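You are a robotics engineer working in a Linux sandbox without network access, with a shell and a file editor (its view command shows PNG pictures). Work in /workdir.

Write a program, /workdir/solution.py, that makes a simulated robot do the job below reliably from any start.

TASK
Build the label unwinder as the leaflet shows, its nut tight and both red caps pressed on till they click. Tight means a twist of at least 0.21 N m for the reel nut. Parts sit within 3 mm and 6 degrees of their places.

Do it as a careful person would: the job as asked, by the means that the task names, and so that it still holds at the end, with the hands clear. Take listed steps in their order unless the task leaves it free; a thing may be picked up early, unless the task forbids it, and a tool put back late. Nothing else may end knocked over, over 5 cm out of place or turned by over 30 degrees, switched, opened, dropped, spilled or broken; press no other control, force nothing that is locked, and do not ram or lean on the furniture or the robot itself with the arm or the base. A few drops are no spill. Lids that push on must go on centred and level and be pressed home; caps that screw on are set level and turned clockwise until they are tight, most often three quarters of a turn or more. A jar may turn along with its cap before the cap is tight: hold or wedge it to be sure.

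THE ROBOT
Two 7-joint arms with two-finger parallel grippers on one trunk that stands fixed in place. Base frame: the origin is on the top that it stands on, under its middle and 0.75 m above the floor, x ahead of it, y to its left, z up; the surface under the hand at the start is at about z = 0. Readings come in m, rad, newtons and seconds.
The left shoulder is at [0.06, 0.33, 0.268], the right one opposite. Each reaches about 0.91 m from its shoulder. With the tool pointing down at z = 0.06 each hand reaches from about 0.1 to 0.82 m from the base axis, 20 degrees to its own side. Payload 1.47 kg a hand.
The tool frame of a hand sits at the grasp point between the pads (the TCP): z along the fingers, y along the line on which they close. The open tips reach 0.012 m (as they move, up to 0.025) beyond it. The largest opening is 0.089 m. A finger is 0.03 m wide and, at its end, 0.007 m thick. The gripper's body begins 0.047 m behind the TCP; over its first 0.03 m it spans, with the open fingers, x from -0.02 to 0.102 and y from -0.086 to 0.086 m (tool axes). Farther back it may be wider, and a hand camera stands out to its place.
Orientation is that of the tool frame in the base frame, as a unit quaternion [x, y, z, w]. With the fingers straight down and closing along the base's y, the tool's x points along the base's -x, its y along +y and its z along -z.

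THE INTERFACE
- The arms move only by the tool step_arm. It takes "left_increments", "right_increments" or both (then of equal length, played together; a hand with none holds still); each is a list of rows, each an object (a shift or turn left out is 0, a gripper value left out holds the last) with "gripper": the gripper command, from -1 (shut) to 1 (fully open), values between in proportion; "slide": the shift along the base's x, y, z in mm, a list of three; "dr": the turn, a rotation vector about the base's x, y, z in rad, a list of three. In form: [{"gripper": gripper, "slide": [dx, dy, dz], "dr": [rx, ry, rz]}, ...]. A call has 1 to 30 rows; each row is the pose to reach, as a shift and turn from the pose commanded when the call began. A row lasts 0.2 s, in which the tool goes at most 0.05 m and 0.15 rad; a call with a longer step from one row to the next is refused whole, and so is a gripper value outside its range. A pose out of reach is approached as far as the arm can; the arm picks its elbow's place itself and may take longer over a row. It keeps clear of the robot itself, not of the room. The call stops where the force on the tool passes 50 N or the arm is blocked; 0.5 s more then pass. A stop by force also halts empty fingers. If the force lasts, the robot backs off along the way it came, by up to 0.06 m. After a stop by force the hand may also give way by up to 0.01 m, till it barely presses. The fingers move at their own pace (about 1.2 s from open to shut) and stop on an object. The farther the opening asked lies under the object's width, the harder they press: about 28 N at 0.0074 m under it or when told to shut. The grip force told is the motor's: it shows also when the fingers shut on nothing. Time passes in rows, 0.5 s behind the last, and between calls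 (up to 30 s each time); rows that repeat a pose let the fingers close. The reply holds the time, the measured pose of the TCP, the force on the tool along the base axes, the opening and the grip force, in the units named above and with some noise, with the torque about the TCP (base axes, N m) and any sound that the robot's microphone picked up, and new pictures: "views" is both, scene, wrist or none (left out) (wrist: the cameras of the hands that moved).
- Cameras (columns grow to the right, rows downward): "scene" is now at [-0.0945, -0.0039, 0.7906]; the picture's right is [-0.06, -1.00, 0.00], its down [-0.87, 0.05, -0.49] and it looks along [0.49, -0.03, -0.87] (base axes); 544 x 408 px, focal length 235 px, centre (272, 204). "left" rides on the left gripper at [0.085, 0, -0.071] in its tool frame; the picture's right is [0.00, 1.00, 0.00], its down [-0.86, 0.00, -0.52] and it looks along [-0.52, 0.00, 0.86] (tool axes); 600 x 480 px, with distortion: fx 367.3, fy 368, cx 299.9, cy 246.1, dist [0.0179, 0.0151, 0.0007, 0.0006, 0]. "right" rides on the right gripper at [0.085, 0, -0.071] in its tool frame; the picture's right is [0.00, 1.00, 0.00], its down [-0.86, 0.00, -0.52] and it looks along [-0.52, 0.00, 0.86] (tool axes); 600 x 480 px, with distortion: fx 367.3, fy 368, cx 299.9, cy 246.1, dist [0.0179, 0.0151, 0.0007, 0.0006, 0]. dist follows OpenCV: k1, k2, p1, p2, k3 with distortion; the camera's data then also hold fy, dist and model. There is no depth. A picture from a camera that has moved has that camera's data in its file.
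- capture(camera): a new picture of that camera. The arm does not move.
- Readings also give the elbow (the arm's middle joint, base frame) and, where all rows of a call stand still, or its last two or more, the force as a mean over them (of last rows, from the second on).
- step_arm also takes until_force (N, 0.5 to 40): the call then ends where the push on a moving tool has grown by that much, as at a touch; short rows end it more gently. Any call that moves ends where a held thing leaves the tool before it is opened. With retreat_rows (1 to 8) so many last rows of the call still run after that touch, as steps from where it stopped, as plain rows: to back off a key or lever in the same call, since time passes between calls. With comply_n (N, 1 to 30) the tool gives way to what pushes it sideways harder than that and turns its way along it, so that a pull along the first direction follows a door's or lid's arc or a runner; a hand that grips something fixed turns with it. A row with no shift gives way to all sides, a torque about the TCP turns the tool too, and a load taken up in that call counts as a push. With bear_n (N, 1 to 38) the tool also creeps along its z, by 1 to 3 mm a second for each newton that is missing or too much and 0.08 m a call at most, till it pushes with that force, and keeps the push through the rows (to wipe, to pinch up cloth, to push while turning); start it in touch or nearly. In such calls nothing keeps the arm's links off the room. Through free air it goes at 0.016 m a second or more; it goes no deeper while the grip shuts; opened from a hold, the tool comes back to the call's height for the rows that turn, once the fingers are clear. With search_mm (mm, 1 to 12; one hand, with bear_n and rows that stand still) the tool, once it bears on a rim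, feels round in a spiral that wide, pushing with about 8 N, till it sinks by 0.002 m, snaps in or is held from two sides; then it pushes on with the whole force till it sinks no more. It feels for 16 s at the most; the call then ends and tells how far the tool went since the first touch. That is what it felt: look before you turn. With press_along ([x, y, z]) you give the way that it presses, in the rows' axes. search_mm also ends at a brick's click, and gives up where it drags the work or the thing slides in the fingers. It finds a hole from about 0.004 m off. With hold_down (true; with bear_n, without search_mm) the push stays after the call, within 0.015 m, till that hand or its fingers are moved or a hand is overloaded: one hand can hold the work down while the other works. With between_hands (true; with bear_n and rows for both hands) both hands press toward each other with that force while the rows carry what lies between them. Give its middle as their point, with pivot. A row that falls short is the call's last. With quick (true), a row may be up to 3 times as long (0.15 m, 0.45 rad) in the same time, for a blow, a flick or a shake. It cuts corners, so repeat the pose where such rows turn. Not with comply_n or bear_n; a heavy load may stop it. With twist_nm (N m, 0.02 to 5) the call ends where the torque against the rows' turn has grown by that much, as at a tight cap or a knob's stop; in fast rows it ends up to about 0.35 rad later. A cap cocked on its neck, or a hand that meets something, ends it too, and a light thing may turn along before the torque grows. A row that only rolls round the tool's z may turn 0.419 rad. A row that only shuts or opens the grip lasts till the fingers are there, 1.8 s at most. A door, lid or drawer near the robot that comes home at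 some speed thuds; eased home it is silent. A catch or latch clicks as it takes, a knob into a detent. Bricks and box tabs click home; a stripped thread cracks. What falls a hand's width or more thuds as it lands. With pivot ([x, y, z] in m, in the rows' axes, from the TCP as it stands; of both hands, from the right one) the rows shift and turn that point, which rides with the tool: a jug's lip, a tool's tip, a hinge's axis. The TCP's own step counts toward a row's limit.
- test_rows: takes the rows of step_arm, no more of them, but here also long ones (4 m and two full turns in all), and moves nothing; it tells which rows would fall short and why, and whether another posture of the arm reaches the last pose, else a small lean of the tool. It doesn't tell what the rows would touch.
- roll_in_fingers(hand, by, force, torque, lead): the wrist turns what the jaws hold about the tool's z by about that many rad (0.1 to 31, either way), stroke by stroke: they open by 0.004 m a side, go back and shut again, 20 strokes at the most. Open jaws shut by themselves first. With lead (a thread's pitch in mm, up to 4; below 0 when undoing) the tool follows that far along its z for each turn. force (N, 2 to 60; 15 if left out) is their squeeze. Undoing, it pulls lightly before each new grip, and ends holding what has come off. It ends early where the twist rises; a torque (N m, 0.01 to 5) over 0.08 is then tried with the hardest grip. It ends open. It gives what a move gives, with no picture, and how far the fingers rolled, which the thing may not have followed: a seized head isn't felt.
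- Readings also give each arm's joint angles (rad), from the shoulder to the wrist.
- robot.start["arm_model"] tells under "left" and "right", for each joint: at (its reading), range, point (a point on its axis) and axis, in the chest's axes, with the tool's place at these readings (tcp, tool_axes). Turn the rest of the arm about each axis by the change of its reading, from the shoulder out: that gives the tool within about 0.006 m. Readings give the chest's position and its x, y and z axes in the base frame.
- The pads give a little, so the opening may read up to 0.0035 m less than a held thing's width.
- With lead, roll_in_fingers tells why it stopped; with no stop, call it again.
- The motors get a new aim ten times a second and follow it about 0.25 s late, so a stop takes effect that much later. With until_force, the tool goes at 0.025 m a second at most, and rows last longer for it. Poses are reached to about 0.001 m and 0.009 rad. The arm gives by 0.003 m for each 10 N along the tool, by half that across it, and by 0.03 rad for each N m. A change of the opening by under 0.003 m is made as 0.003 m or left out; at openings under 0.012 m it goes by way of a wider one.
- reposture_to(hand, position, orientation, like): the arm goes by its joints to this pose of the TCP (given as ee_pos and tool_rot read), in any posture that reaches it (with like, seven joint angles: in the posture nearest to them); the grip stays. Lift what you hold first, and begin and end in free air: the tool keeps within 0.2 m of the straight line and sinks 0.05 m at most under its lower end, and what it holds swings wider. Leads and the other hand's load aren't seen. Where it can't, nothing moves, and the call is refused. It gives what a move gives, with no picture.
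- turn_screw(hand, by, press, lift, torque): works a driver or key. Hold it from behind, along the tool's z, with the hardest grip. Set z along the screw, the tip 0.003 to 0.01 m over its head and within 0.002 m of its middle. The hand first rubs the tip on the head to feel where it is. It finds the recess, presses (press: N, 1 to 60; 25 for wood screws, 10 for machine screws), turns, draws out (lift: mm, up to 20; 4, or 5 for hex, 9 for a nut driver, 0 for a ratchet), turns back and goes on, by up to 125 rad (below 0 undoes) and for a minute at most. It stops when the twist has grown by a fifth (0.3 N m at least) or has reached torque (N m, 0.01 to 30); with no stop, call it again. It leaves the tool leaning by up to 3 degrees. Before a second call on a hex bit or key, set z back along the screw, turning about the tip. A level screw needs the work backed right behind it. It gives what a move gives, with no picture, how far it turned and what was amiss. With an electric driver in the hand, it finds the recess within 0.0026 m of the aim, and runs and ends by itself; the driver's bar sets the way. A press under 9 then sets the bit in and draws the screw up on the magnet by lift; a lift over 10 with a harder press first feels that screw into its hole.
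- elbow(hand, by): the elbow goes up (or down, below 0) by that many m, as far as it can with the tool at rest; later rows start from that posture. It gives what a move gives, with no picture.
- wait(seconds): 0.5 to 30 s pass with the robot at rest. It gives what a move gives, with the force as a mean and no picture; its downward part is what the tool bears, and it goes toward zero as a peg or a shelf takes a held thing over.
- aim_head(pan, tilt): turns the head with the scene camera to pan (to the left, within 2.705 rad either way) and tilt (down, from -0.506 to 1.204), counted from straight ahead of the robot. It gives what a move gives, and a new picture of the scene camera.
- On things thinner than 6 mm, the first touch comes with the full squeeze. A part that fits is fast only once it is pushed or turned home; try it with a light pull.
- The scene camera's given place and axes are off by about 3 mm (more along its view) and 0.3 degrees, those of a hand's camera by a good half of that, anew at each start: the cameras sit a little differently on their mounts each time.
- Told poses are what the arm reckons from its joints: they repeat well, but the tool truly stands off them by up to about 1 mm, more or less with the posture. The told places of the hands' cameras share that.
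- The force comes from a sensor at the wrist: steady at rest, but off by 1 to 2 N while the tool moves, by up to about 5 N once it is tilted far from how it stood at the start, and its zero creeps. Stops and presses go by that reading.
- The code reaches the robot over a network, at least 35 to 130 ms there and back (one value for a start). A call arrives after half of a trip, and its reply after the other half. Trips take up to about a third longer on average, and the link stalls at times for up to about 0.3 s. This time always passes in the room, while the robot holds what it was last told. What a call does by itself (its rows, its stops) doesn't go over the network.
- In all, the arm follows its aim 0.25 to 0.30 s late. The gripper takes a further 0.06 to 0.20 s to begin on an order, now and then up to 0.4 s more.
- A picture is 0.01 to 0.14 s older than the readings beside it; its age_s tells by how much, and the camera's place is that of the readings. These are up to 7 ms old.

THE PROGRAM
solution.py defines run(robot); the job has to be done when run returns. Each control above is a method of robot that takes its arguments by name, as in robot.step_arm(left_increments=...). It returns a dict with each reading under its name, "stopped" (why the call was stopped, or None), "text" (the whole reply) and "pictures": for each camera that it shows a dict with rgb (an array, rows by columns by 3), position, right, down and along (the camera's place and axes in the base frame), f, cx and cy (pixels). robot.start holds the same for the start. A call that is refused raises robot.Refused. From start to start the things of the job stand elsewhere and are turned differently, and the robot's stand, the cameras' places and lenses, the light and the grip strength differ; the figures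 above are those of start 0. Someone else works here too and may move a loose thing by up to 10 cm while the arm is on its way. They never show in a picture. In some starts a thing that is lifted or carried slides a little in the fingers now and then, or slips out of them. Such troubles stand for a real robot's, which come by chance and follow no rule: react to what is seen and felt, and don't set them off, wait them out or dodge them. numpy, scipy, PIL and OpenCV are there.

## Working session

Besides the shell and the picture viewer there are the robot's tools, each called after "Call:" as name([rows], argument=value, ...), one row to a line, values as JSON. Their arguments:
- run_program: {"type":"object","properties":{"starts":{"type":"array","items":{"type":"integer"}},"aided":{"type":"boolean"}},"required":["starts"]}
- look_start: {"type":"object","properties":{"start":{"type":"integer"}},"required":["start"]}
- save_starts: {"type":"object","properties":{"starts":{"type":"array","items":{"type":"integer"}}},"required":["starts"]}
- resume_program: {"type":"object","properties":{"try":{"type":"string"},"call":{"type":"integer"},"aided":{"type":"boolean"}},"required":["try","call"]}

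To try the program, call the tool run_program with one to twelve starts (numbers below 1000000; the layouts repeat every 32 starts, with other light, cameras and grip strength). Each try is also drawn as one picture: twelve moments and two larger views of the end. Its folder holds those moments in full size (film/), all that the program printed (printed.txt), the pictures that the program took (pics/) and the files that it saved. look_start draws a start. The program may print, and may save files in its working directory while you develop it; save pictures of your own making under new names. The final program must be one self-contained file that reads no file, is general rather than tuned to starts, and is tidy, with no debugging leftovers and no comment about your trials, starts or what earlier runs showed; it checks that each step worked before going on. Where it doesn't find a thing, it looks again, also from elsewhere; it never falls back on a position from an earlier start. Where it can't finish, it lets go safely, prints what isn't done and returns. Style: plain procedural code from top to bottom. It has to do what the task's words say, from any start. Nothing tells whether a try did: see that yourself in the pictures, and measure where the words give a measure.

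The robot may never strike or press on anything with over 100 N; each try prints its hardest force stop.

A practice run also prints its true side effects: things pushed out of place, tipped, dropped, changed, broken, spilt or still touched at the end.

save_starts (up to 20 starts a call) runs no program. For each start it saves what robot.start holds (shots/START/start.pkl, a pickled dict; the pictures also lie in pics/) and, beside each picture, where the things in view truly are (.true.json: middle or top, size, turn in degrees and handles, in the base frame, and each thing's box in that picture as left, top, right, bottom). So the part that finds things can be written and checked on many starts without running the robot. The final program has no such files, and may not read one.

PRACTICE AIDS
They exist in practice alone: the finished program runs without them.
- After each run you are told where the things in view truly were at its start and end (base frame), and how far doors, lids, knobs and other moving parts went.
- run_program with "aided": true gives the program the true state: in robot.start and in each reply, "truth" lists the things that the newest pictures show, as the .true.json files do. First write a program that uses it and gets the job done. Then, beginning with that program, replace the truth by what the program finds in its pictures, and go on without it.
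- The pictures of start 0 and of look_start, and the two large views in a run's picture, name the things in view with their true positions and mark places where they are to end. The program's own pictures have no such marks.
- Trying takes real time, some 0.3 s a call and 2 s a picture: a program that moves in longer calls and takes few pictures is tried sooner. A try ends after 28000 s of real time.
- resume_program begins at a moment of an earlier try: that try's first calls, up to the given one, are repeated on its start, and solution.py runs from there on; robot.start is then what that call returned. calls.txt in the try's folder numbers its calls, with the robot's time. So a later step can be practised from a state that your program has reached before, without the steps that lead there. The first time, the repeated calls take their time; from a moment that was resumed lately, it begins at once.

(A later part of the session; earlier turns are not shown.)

```bash
cd /workdir && ls && ls runs | tail -20 && wc -l src/*.py dev.py
```

```text
__pycache__
a.png
b.png
ba.py
base0.py
build.sh
cache.py
collect.py
colstat.py
dev.py
dims.py
dv.py
e1.py
exp.sh
exp1.py
exp2.py
expbase.py
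kin.py
lay.py
lay0.png
lay1.png
mont.py
o1.txt
o2.txt
pics
r1.py
r2.py
r3.py
r4.py
r5.py
r6.py
r7.py
rect.py
resume.py
runs
shots
sm.py
solution.py
src
start0
t1.py
t2.py
t3.py
t4.py
t5.py
t6.py
t7.py
t8.py
tab.py
th1.py
trk.py
009_start86
009_start89
009_start92
009_start95
010_start1
011_start1
012_start1
013_start1
014_start1
015_start1
015_start10
015_start17
016_start17
017_start17
018_start10
018_start17
018_start2
018_start3
018_start4
018_start41
  116 src/a_basic.py
   97 src/b_shapes.py
  136 src/c_kin.py
  106 src/d_move.py
  271 src/e_see.py
  153 src/f_find.py
  164 src/g_look.py
  217 src/h_plan.py
  290 src/i_work.py
   42 dev.py
 1592 total
```

```bash
cd /workdir && cat src/a_basic.py src/b_shapes.py src/c_kin.py src/d_move.py
```

```text
"""Builds the label unwinder: bush, disc, roll, disc, nut, two rollers, two caps and the peel plate."""
import functools

import cv2
import numpy as np
from scipy.spatial.transform import Rotation

HANDS = ("left", "right")
UP = np.array([0.0, 0.0, 1.0])

# What is known at the moment: the robot, its last readings and the things found so far.
state = {}


class Trouble(Exception):
    """A step did not work."""


# ---------------------------------------------------------------- geometry

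def unit(v):
    v = np.asarray(v, float)
    return v / np.maximum(np.linalg.norm(v, axis=-1, keepdims=True), 1e-12)


def length(v):
    return np.linalg.norm(v, axis=-1)


def turn(vector):
    return Rotation.from_rotvec(vector).as_matrix()


def turn_between(start, end):
    return Rotation.from_matrix(end @ np.swapaxes(start, -1, -2)).as_rotvec()


def wrap(angle):
    return (angle + np.pi) % (2 * np.pi) - np.pi


def heading(angle):
    return np.stack([np.cos(angle), np.sin(angle), np.zeros_like(angle)], -1)


def bearing(v):
    return np.arctan2(v[..., 1], v[..., 0])


def apply(matrices, vectors):
    return np.einsum("...ij,...j->...i", matrices, vectors)


def hand_frame(yaw, lean=0.0):
    """The tool pointing down with its camera towards yaw; a positive lean raises the camera's side."""
    side = heading(yaw)
    x = np.cos(lean) * side + np.sin(lean) * UP
    z = np.sin(lean) * side - np.cos(lean) * UP
    return np.column_stack([x, np.cross(z, x), z])


def frame_along(axis):
    """A frame whose z is the axis and whose y is level (or a frame for each row of axes)."""
    z = unit(axis)
    y = heading(bearing(z) + np.pi / 2)
    return np.stack([np.cross(y, z), y, z], -1)


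def box(low, high):
    low, high = np.array(low, float), np.array(high, float)
    return dict(centre=(low + high) / 2, frame=np.eye(3), half=(high - low) / 2, round=False)


def drum(radius, low, high, x=0.0, y=0.0):
    return dict(box([x - radius, y - radius, low], [x + radius, y + radius, high]), round=True)


def rod(start, end, radius):
    start, end = np.array(start, float), np.array(end, float)
    half = np.array([radius, radius, length(end - start) / 2])
    return dict(centre=(start + end) / 2, frame=frame_along(end - start), half=half, round=True)


def placed(solids, place, frame):
    return [dict(s, centre=place + frame @ s["centre"], frame=frame @ s["frame"]) for s in solids]


def distance_to(points, solids):
    """The distance of each point from the nearest solid, negative inside."""
    nearest = np.full(points.shape[:-1], 1.0)
    for solid in solids:
        local = np.abs((points - solid["centre"]) @ solid["frame"])
        if solid["round"]:
            local = np.stack([np.hypot(local[..., 0], local[..., 1]), local[..., 2]], -1) - solid["half"][1:]
        else:
            local = local - solid["half"]
        nearest = np.minimum(nearest, length(np.maximum(local, 0)) + np.minimum(local.max(-1), 0))
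    return nearest


def hidden(eye, points, solids, shrink=0.0003):
    """Whether a solid stands between the eye and each point."""
    blocked = np.zeros(np.broadcast_shapes(np.shape(eye), points.shape)[:-1], bool)
    for solid in solids:
        half = solid["half"] - shrink
        start = (eye - solid["centre"]) @ solid["frame"]
        ray = (points - eye) @ solid["frame"] + 1e-12
        first, second = (-half - start) / ray, (half - start) / ray
        enter, leave = np.minimum(first, second).max(-1), np.maximum(first, second).min(-1)
        if solid["round"]:
            a = np.sum(ray[..., :2] ** 2, -1)
            b = np.sum(ray[..., :2] * start[..., :2], -1)
            root = np.sqrt(np.maximum(b * b - a * (np.sum(start[..., :2] ** 2, -1) - half[0] ** 2), 0))
            enter, leave = np.maximum(enter, (-b - root) / a), np.minimum(leave, (-b + root) / a)
        blocked |= (enter < leave) & (enter < 1) & (leave > 0)
    return blocked


# ---------------------------------------------------------------- the things of the job (m, in their own axes)

BOARD_TOP = 0.008
BASE_TOP = 0.016
SPINDLE = np.array([-0.050, 0.0, 0.108])
PINS = np.array([[0.060, -0.022, 0.082], [0.035, 0.032, 0.082]])
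SLOT = np.array([0.100, 0.029, 0.034])
PLATE_IN_RACK = np.array([0.060, 0.040, 0.038])
LEAFLET_SLOPE = np.arctan2(0.265, 0.185)

BOARDS = ("reel board", "guide board")

SHAPES = {
    "bush": [drum(0.016, -0.006, 0.006)],
    "disc": [drum(0.048, -0.0105, -0.0075), drum(0.012, -0.0075, 0.0105)],
    "roll": [drum(0.028, -0.021, 0.021)],
    "nut": [drum(0.0095, -0.008, -0.003), drum(0.0138, -0.003, 0.008)],
    "roller": [drum(0.010, -0.0275, 0.0275)],
    "cap": [drum(0.008, -0.008, 0.006)],
    "plate": [box([-0.0017, -0.0217, -0.030], [0.0017, 0.0217, 0.0297])],
    "base": [box([-0.115, -0.065, 0.0075], [0.115, 0.065, 0.0145]),
             drum(0.0039, BASE_TOP, 0.1073, *SPINDLE[:2]), drum(0.0031, 0.1073, SPINDLE[2], *SPINDLE[:2]),
             drum(0.0029, BASE_TOP, 0.081, *PINS[0, :2]), drum(0.0029, BASE_TOP, 0.081, *PINS[1, :2]),
             box(SLOT - [0.0077, 0.0268, SLOT[2] - BASE_TOP], SLOT + [0.0077, 0.0268, 0])],
    "reel board": [box([-0.120, -0.095, 0], [0.120, 0.095, BOARD_TOP])],
    "guide board": [box([-0.090, -0.075, 0], [0.090, 0.075, BOARD_TOP]),
                    drum(0.0024, BOARD_TOP, 0.024, -0.055, 0.040), drum(0.0024, BOARD_TOP, 0.024, 0.0, 0.040),
                    box([0.0514, 0.0123, BOARD_TOP], [0.0568, 0.0677, 0.0218]),
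                    box([0.0632, 0.0123, BOARD_TOP], [0.0686, 0.0677, 0.0218])],
    "leaflet": placed([box([-0.21, 0, -0.16], [0.21, 0.32, 0])], 0.0055 * UP, turn([LEAFLET_SLOPE, 0, 0])),
}

# Edges that lie within a face: bores, the roll's core and the slots.
OPENINGS = {
    "bush": [drum(0.0044, z, z) for z in (-0.006, 0.006)],
    "disc": [drum(0.0044, z, z) for z in (-0.0105, 0.0105)],
    "roll": [drum(0.0126, z, z) for z in (-0.021, 0.021)],
    "nut": [drum(0.0041, z, z) for z in (-0.008, 0.008)],
    "roller": [drum(0.0034, z, z) for z in (-0.0275, 0.0275)],
    "cap": [drum(0.003, -0.008, -0.008)],
    "base": [box(SLOT - [0.00265, 0.0226, 0], SLOT + [0.00265, 0.0226, 0])],
}

TABLE = box([-2, -2, -1], [2, 2, 0])
SHOULDERS = {"left": np.array([0.06, 0.33, 0.268]), "right": np.array([0.06, -0.33, 0.268])}
HEAD = box([-0.17, -0.07, 0.70], [-0.05, 0.07, 0.85])
TRUNK = [drum(0.053, 0, 0.08), box([-0.11, -0.026, 0.075], [0.072, 0.026, 0.11]),
         rod([0, 0, 0.11], [-0.107, 0, 0.70], 0.022),
         drum(0.065, 0, 0.30, *SHOULDERS["left"][:2]), drum(0.065, 0, 0.30, *SHOULDERS["right"][:2])]


def thing(kind, place, frame, **more):
    return dict(kind=kind, place=np.array(place, float), frame=frame, **more)


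def body(item):
    return placed(SHAPES[item["kind"]], item["place"], item["frame"])


def point_of(item, local):
    return item["place"] + item["frame"] @ local


def known(kind):
    return [item for item in state["things"] if item["kind"] == kind]


def others(skip):
    return [item for item in state["things"] if not any(item is other for other in skip)]


def bodies(skip=()):
    return [solid for item in others(skip) for solid in body(item)]


def within(solids, middle, radius):
    return [solid for solid in solids if distance_to(middle, [solid]) < radius]


def covers(skip, middle, radius):
    """The solids round a place that may stand in front of something: all but the flat boards."""
    standing = [solid for item in others(skip) for solid in body(item)[item["kind"] in BOARDS:]]
    return within(standing + TRUNK, middle, radius)


def walls():
    """The room closes in behind the leaflet and to the right of the work."""
    for leaflet in known("leaflet"):
        def local(point):
            return (point - leaflet["place"]) @ leaflet["frame"]
        back = max(0.17, local(SHOULDERS["left"])[1] + 0.125)
        right = max([local(SHOULDERS["right"])[0] + 0.24] + [local(t["place"])[0] + 0.13 for t in state["things"]])
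        return placed([box([-2, back, 0], [2, 2, 2]), box([right, -2, 0], [2, 2, 2])],
                      leaflet["place"], leaflet["frame"])
    return []


# ---------------------------------------------------------------- the arms as a model

PARKED = np.array([0.6, -0.18, 0.0, 0.7, 0.0, np.pi - 0.52])


def chain(hand, joints):
    """For rows of joint angles: the TCP, the tool's axes, and each joint's point and axis."""
    model = state["arm_model"][hand]
    joints = np.atleast_2d(joints)
    rot = np.tile(np.eye(3), (len(joints), 1, 1))
    shift = np.tile(state["chest"], (len(joints), 1))
    points, axes = [], []
    for point, axis, change in zip(np.array(model["point"]), unit(model["axis"]), (joints - model["at"]).T):
        points.append(rot @ point + shift)
        axes.append(rot @ axis)
        rot = rot @ turn(change[:, None] * axis)
        shift = points[-1] - rot @ point
    tool_axes = Rotation.from_matrix(np.array(model["tool_axes"]).T).as_matrix()
    return rot @ model["tcp"] + shift, rot @ tool_axes, np.stack(points, 1), np.stack(axes, 1)


def converge(hand, joints, places, frames, rounds, free=np.ones(7)):
    """Least-change joint steps towards the poses, as the arm itself takes them. Also gives the miss."""
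    joints = np.array(np.atleast_2d(joints), float)
    for _ in range(rounds):
        tcp, rot, points, axes = chain(hand, joints)
        miss = np.concatenate([places - tcp, turn_between(rot, frames)], 1)
        jacobian = np.concatenate([np.cross(axes, tcp[:, None] - points), axes], 2) * free[:, None]
        normal = np.swapaxes(jacobian, 1, 2) @ jacobian + 1e-5 * np.eye(6)
        step = (jacobian @ np.linalg.solve(normal, miss[..., None]))[..., 0]
        joints += step / np.maximum(1, np.abs(step).max(1, keepdims=True) / 0.4)
    return joints, length(miss)


def elbow_up(hand, places, frames):
    """Joint angles with the elbow on top for each pose; nan where there are none."""
    places = np.atleast_2d(places)
    frames = np.reshape(frames, (-1, 3, 3))
    _, _, points, axes = chain(hand, np.zeros(7))
    joints = np.tile([0.0, 0.0, 0.0, 2.0, 0.0, np.pi - 2.0, 0.0], (len(places), 1))
    joints[:, 0] = bearing(places - 0.25 * frames[:, :, 2] - points[0, 0]) * axes[0, 0, 2]
    _, rot, _, axes = chain(hand, joints)
    joints[:, 6] = np.sum(turn_between(rot, frames) * axes[:, 6], 1)
    joints, miss = converge(hand, joints, places, frames, 14, np.array([1, 1, 0, 1, 1, 1, 1.0]))
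    joints[:, 6] = wrap(joints[:, 6])
    joints[miss > 1e-3] = np.nan
    return joints


def comfortable(joints, wrist_room=0.0):
    """Postures well inside the joints' ranges, where the elbow has no cause to swing out."""
    low = np.array([-2.8, -1.25, -2.8, 0.65, -2.6, 0.15, -2.85 + wrist_room])
    high = np.array([2.8, 1.7, 2.8, 3.07, 2.6, 2.9, 2.85 - wrist_room])
    return np.all((joints > low) & (joints < high), -1)


def tip_reach(opening):
    """How far the fingertips stand out beyond the TCP; they move on an arc."""
    return np.sqrt(0.055 ** 2 - (opening / 2 - 0.010) ** 2) - 0.030


def hand_balls(opening):
    """The hand as balls in the tool's axes: rows of x, y, z and radius."""
    tip, half = tip_reach(opening), opening / 2
    finger = [[x, half + 0.0035, tip - z, 0.0035] for x in np.linspace(-0.0115, 0.0115, 5) for z in (0.0035, 0.0085)]
    finger += [[x, half + y, tip - 0.001, 0.001] for x in (-0.014, 0.014) for y in (0.001, 0.006)]
    finger += [[x, half + 0.007, tip - z, 0.007] for x in (-0.008, 0, 0.008) for z in (0.016, 0.024, 0.032, 0.040)]
    knuckle = np.array([0, half + 0.012, tip - 0.053, 0.015])
    link = np.array([0, 0.038 + 0.82 * half, -0.054 - 0.7 * half, 0.015])
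    finger += [knuckle, (knuckle + link) / 2, link, [0, 0.033, -0.069, 0.022], [0, 0.016, -0.10, 0.04]]
    middle = [[0, 0, -0.069, 0.022], [0.04, 0, -0.072, 0.024], [0.08, 0, -0.074, 0.026],
              [0, 0, -0.14, 0.05], [0, 0, -0.19, 0.05], [0, 0, -0.247, 0.055]]
    return np.vstack([finger, np.array(finger) * [1, -1, 1, 1], middle])


@functools.cache
def skin(kind):
    """Points on the outside of a part, in its own axes."""
    points = []
    for solid in SHAPES[kind]:
        if solid["round"]:
            ring = heading(np.linspace(0, 2 * np.pi, 8 + int(solid["half"][0] / 0.002), endpoint=False))
        else:
            ring = np.array([[x, y, 0] for x in (-1, 1) for y in np.linspace(-1, 1, 5)])
        for level in np.linspace(-1, 1, 2 + int(solid["half"][2] / 0.006)):
            points.append(solid["centre"] + (ring + level * UP) * solid["half"])
    return np.vstack(points)


def load_balls(load):
    """A held part, whose place and frame are given in the tool's axes, as balls without size."""
    points = load["place"] + skin(load["kind"]) @ load["frame"].T
    return np.column_stack([points, np.zeros(len(points))])


def carried_balls(hand):
    balls = hand_balls(state["reading"][hand + "_opening"])
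    load = state["load"][hand]
    return np.vstack([balls, load_balls(load)]) if load else balls


def balls_gap(places, frames, balls, solids):
    centres = places[..., None, :] + balls[:, :3] @ np.swapaxes(frames, -1, -2)
    return (distance_to(centres, solids) - balls[:, 3]).min(-1)


def other_arm(hand, joints):
    """The arm on the other side as solids, when it stands at these joint angles."""
    tcp, rot, points, _ = (value[0] for value in chain(HANDS[hand == "left"], joints))
    return [rod(points[1], points[3], 0.09), rod(points[3], points[5], 0.09), rod(tcp - 0.28 * rot[:, 2], tcp, 0.09)]


def obstacles(hand, skip=()):
    """All that this hand must keep off: the table, the things, the walls, the trunk and the parked other arm."""
    return [TABLE] + bodies(skip) + walls() + TRUNK + [HEAD] + other_arm(hand, np.append(PARKED, 0))


def arm_gap(hand, joints, balls, solids):
    """The least distance of arm, hand and load from the solids, for each row of joint angles."""
    tcp, rot, points, _ = chain(hand, joints)
    elbow, wrist = points[:, 3], points[:, 5]
    links = np.stack([elbow + share * (wrist - elbow) for share in (0, 0.25, 0.5, 0.75, 1)], 1)
    gap = (distance_to(links, solids) - [0.10, 0.10, 0.085, 0.07, 0.065]).min(-1)
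    return np.minimum(gap, balls_gap(tcp, rot, balls, solids))


def postures(hand, places, frames, balls, solids, wrist_room=0.0):
    """The elbow-up posture for each pose and its gap from the solids; the gap is -1 where there is none."""
    joints = elbow_up(hand, places, frames)
    gaps = np.full(len(joints), -1.0)
    fine = comfortable(joints, wrist_room)
    if fine.any():
        gaps[fine] = arm_gap(hand, joints[fine], balls, solids)
    return joints, gaps


# ---------------------------------------------------------------- moving

FULL_OPENING = 0.0887


def command(name, **arguments):
    reply = getattr(state["robot"], name)(**arguments)
    if "left_ee_pos" in reply:
        state["reading"] = reply
    state["clicks"] += any(sound in str(reply.get("heard")) for sound in ("snap", "click"))
    return reply


def joints_of(hand):
    return np.array(state["reading"][hand + "_joint angles"])


def pose_of(hand):
    reading = state["reading"]
    return np.array(reading[hand + "_ee_pos"]), Rotation.from_quat(reading[hand + "_tool_rot"]).as_matrix()


def opening_of(hand):
    return state["reading"][hand + "_opening"]


def play(hand, rows, **options):
    return command("step_arm", **{hand + "_increments": rows}, **options)


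def shift(hand, offset, spin=(0, 0, 0), step=0.03, rest=0, **options):
    """Moves the tool by an offset and a turn, in rows of at most `step`, with some rows at rest behind them."""
    count = int(np.clip(np.ceil(max(length(offset) / step, length(spin) / 0.12)), 1, 30 - rest))
    shares = np.minimum(np.arange(1, count + rest + 1) / count, 1)
    rows = [dict(slide=(1000 * share * np.array(offset)).tolist(), dr=(share * np.array(spin)).tolist())
            for share in shares]
    return play(hand, rows, **options)


def glide(hand, place, frame, **options):
    """Moves the tool straight to a pose."""
    now, facing = pose_of(hand)
    return shift(hand, place - now, turn_between(facing, frame), **options)


def set_opening(hand, opening):
    return play(hand, [dict(gripper=float(np.clip(2 * opening / FULL_OPENING - 1, -1, 1)))])


def raised(hand, joints, height):
    tcp, rot, _, _ = chain(hand, joints)
    return converge(hand, joints, tcp + max(0, height - tcp[0, 2]) * UP, rot, 8)[0][0]


def route(hand, goal):
    """Postures to pass through on the way to the goal, so that nothing is touched; None if there is no way."""
    start, balls = joints_of(hand), carried_balls(hand)
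    solids = obstacles(hand) + other_arm(hand, joints_of(HANDS[hand == "left"]))
    ends = arm_gap(hand, np.array([start, goal]), balls, solids)
    low = chain(hand, np.array([start, goal]))[0][:, 2]
    ways = [[]]
    for height in (low.max() + 0.001, low.max() + 0.05, 0.2, 0.27, 0.35):
        over_start, over_goal = raised(hand, start, height), raised(hand, goal, height)
        ways += [[over_start], [over_goal], [over_start, over_goal]]
    over_start, over_goal = raised(hand, start, 0.25), raised(hand, goal, 0.25)
    for middle in ([0.6, -0.2, 0, 2.1, 0, np.pi - 1.9], [0.1, -0.2, 0, 2.1, 0, np.pi - 1.9], PARKED):
        middle = np.append(middle, (start[6] + goal[6]) / 2)
        ways += [[middle], [over_start, middle], [middle, over_goal], [over_start, middle, over_goal]]
    for way in ways:
        stops = [start] + way + [goal]
        path = np.vstack([np.linspace(a, b, 4 + int(np.abs(b - a).max() / 0.04)) for a, b in zip(stops, stops[1:])])
        tcp = chain(hand, path)[0]
        leeway = np.minimum(ends[0] + 0.2 * length(tcp - tcp[0]), ends[1] + 0.2 * length(tcp - tcp[-1]))
        if all(map(comfortable, way)) and np.all(arm_gap(hand, path, balls, solids) > np.minimum(leeway - 0.003, 0.02)):
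            return way + [goal]
    return None


def swing(hand, goal):
    """Goes by the joints straight to a posture, in two halves if the tool's path bulges."""
    start = joints_of(hand)
    tcp, rot, _, _ = chain(hand, np.linspace(start, goal, 9))
    if np.abs(goal - start).max() < 0.01:
        return
    if length(tcp - np.linspace(tcp[0], tcp[-1], 9)).max() > 0.15 or tcp[:, 2].min() < tcp[[0, -1], 2].min() - 0.035:
        swing(hand, (start + goal) / 2)
    reply = command("reposture_to", hand=hand, position=tcp[-1].tolist(),
                    orientation=Rotation.from_matrix(rot[-1]).as_quat().tolist(), like=goal.tolist())
    if reply["stopped"] or length(pose_of(hand)[0] - tcp[-1]) > 0.01:
        raise Trouble(f"the {hand} arm did not get through: {reply['stopped']}")


def travel(hand, goal):
    way = route(hand, goal)
    if way is None:
        raise Trouble(f"no clear way for the {hand} arm")
    for stop in way:
        swing(hand, stop)


def park(hand):
    """Folds the arm upright, out of the other arm's way and out of the head's view."""
    if np.abs(joints_of(hand)[:6] - PARKED).max() > 0.15:
        travel(hand, np.append(PARKED, np.clip(joints_of(hand)[6], -2.7, 2.7)))
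```

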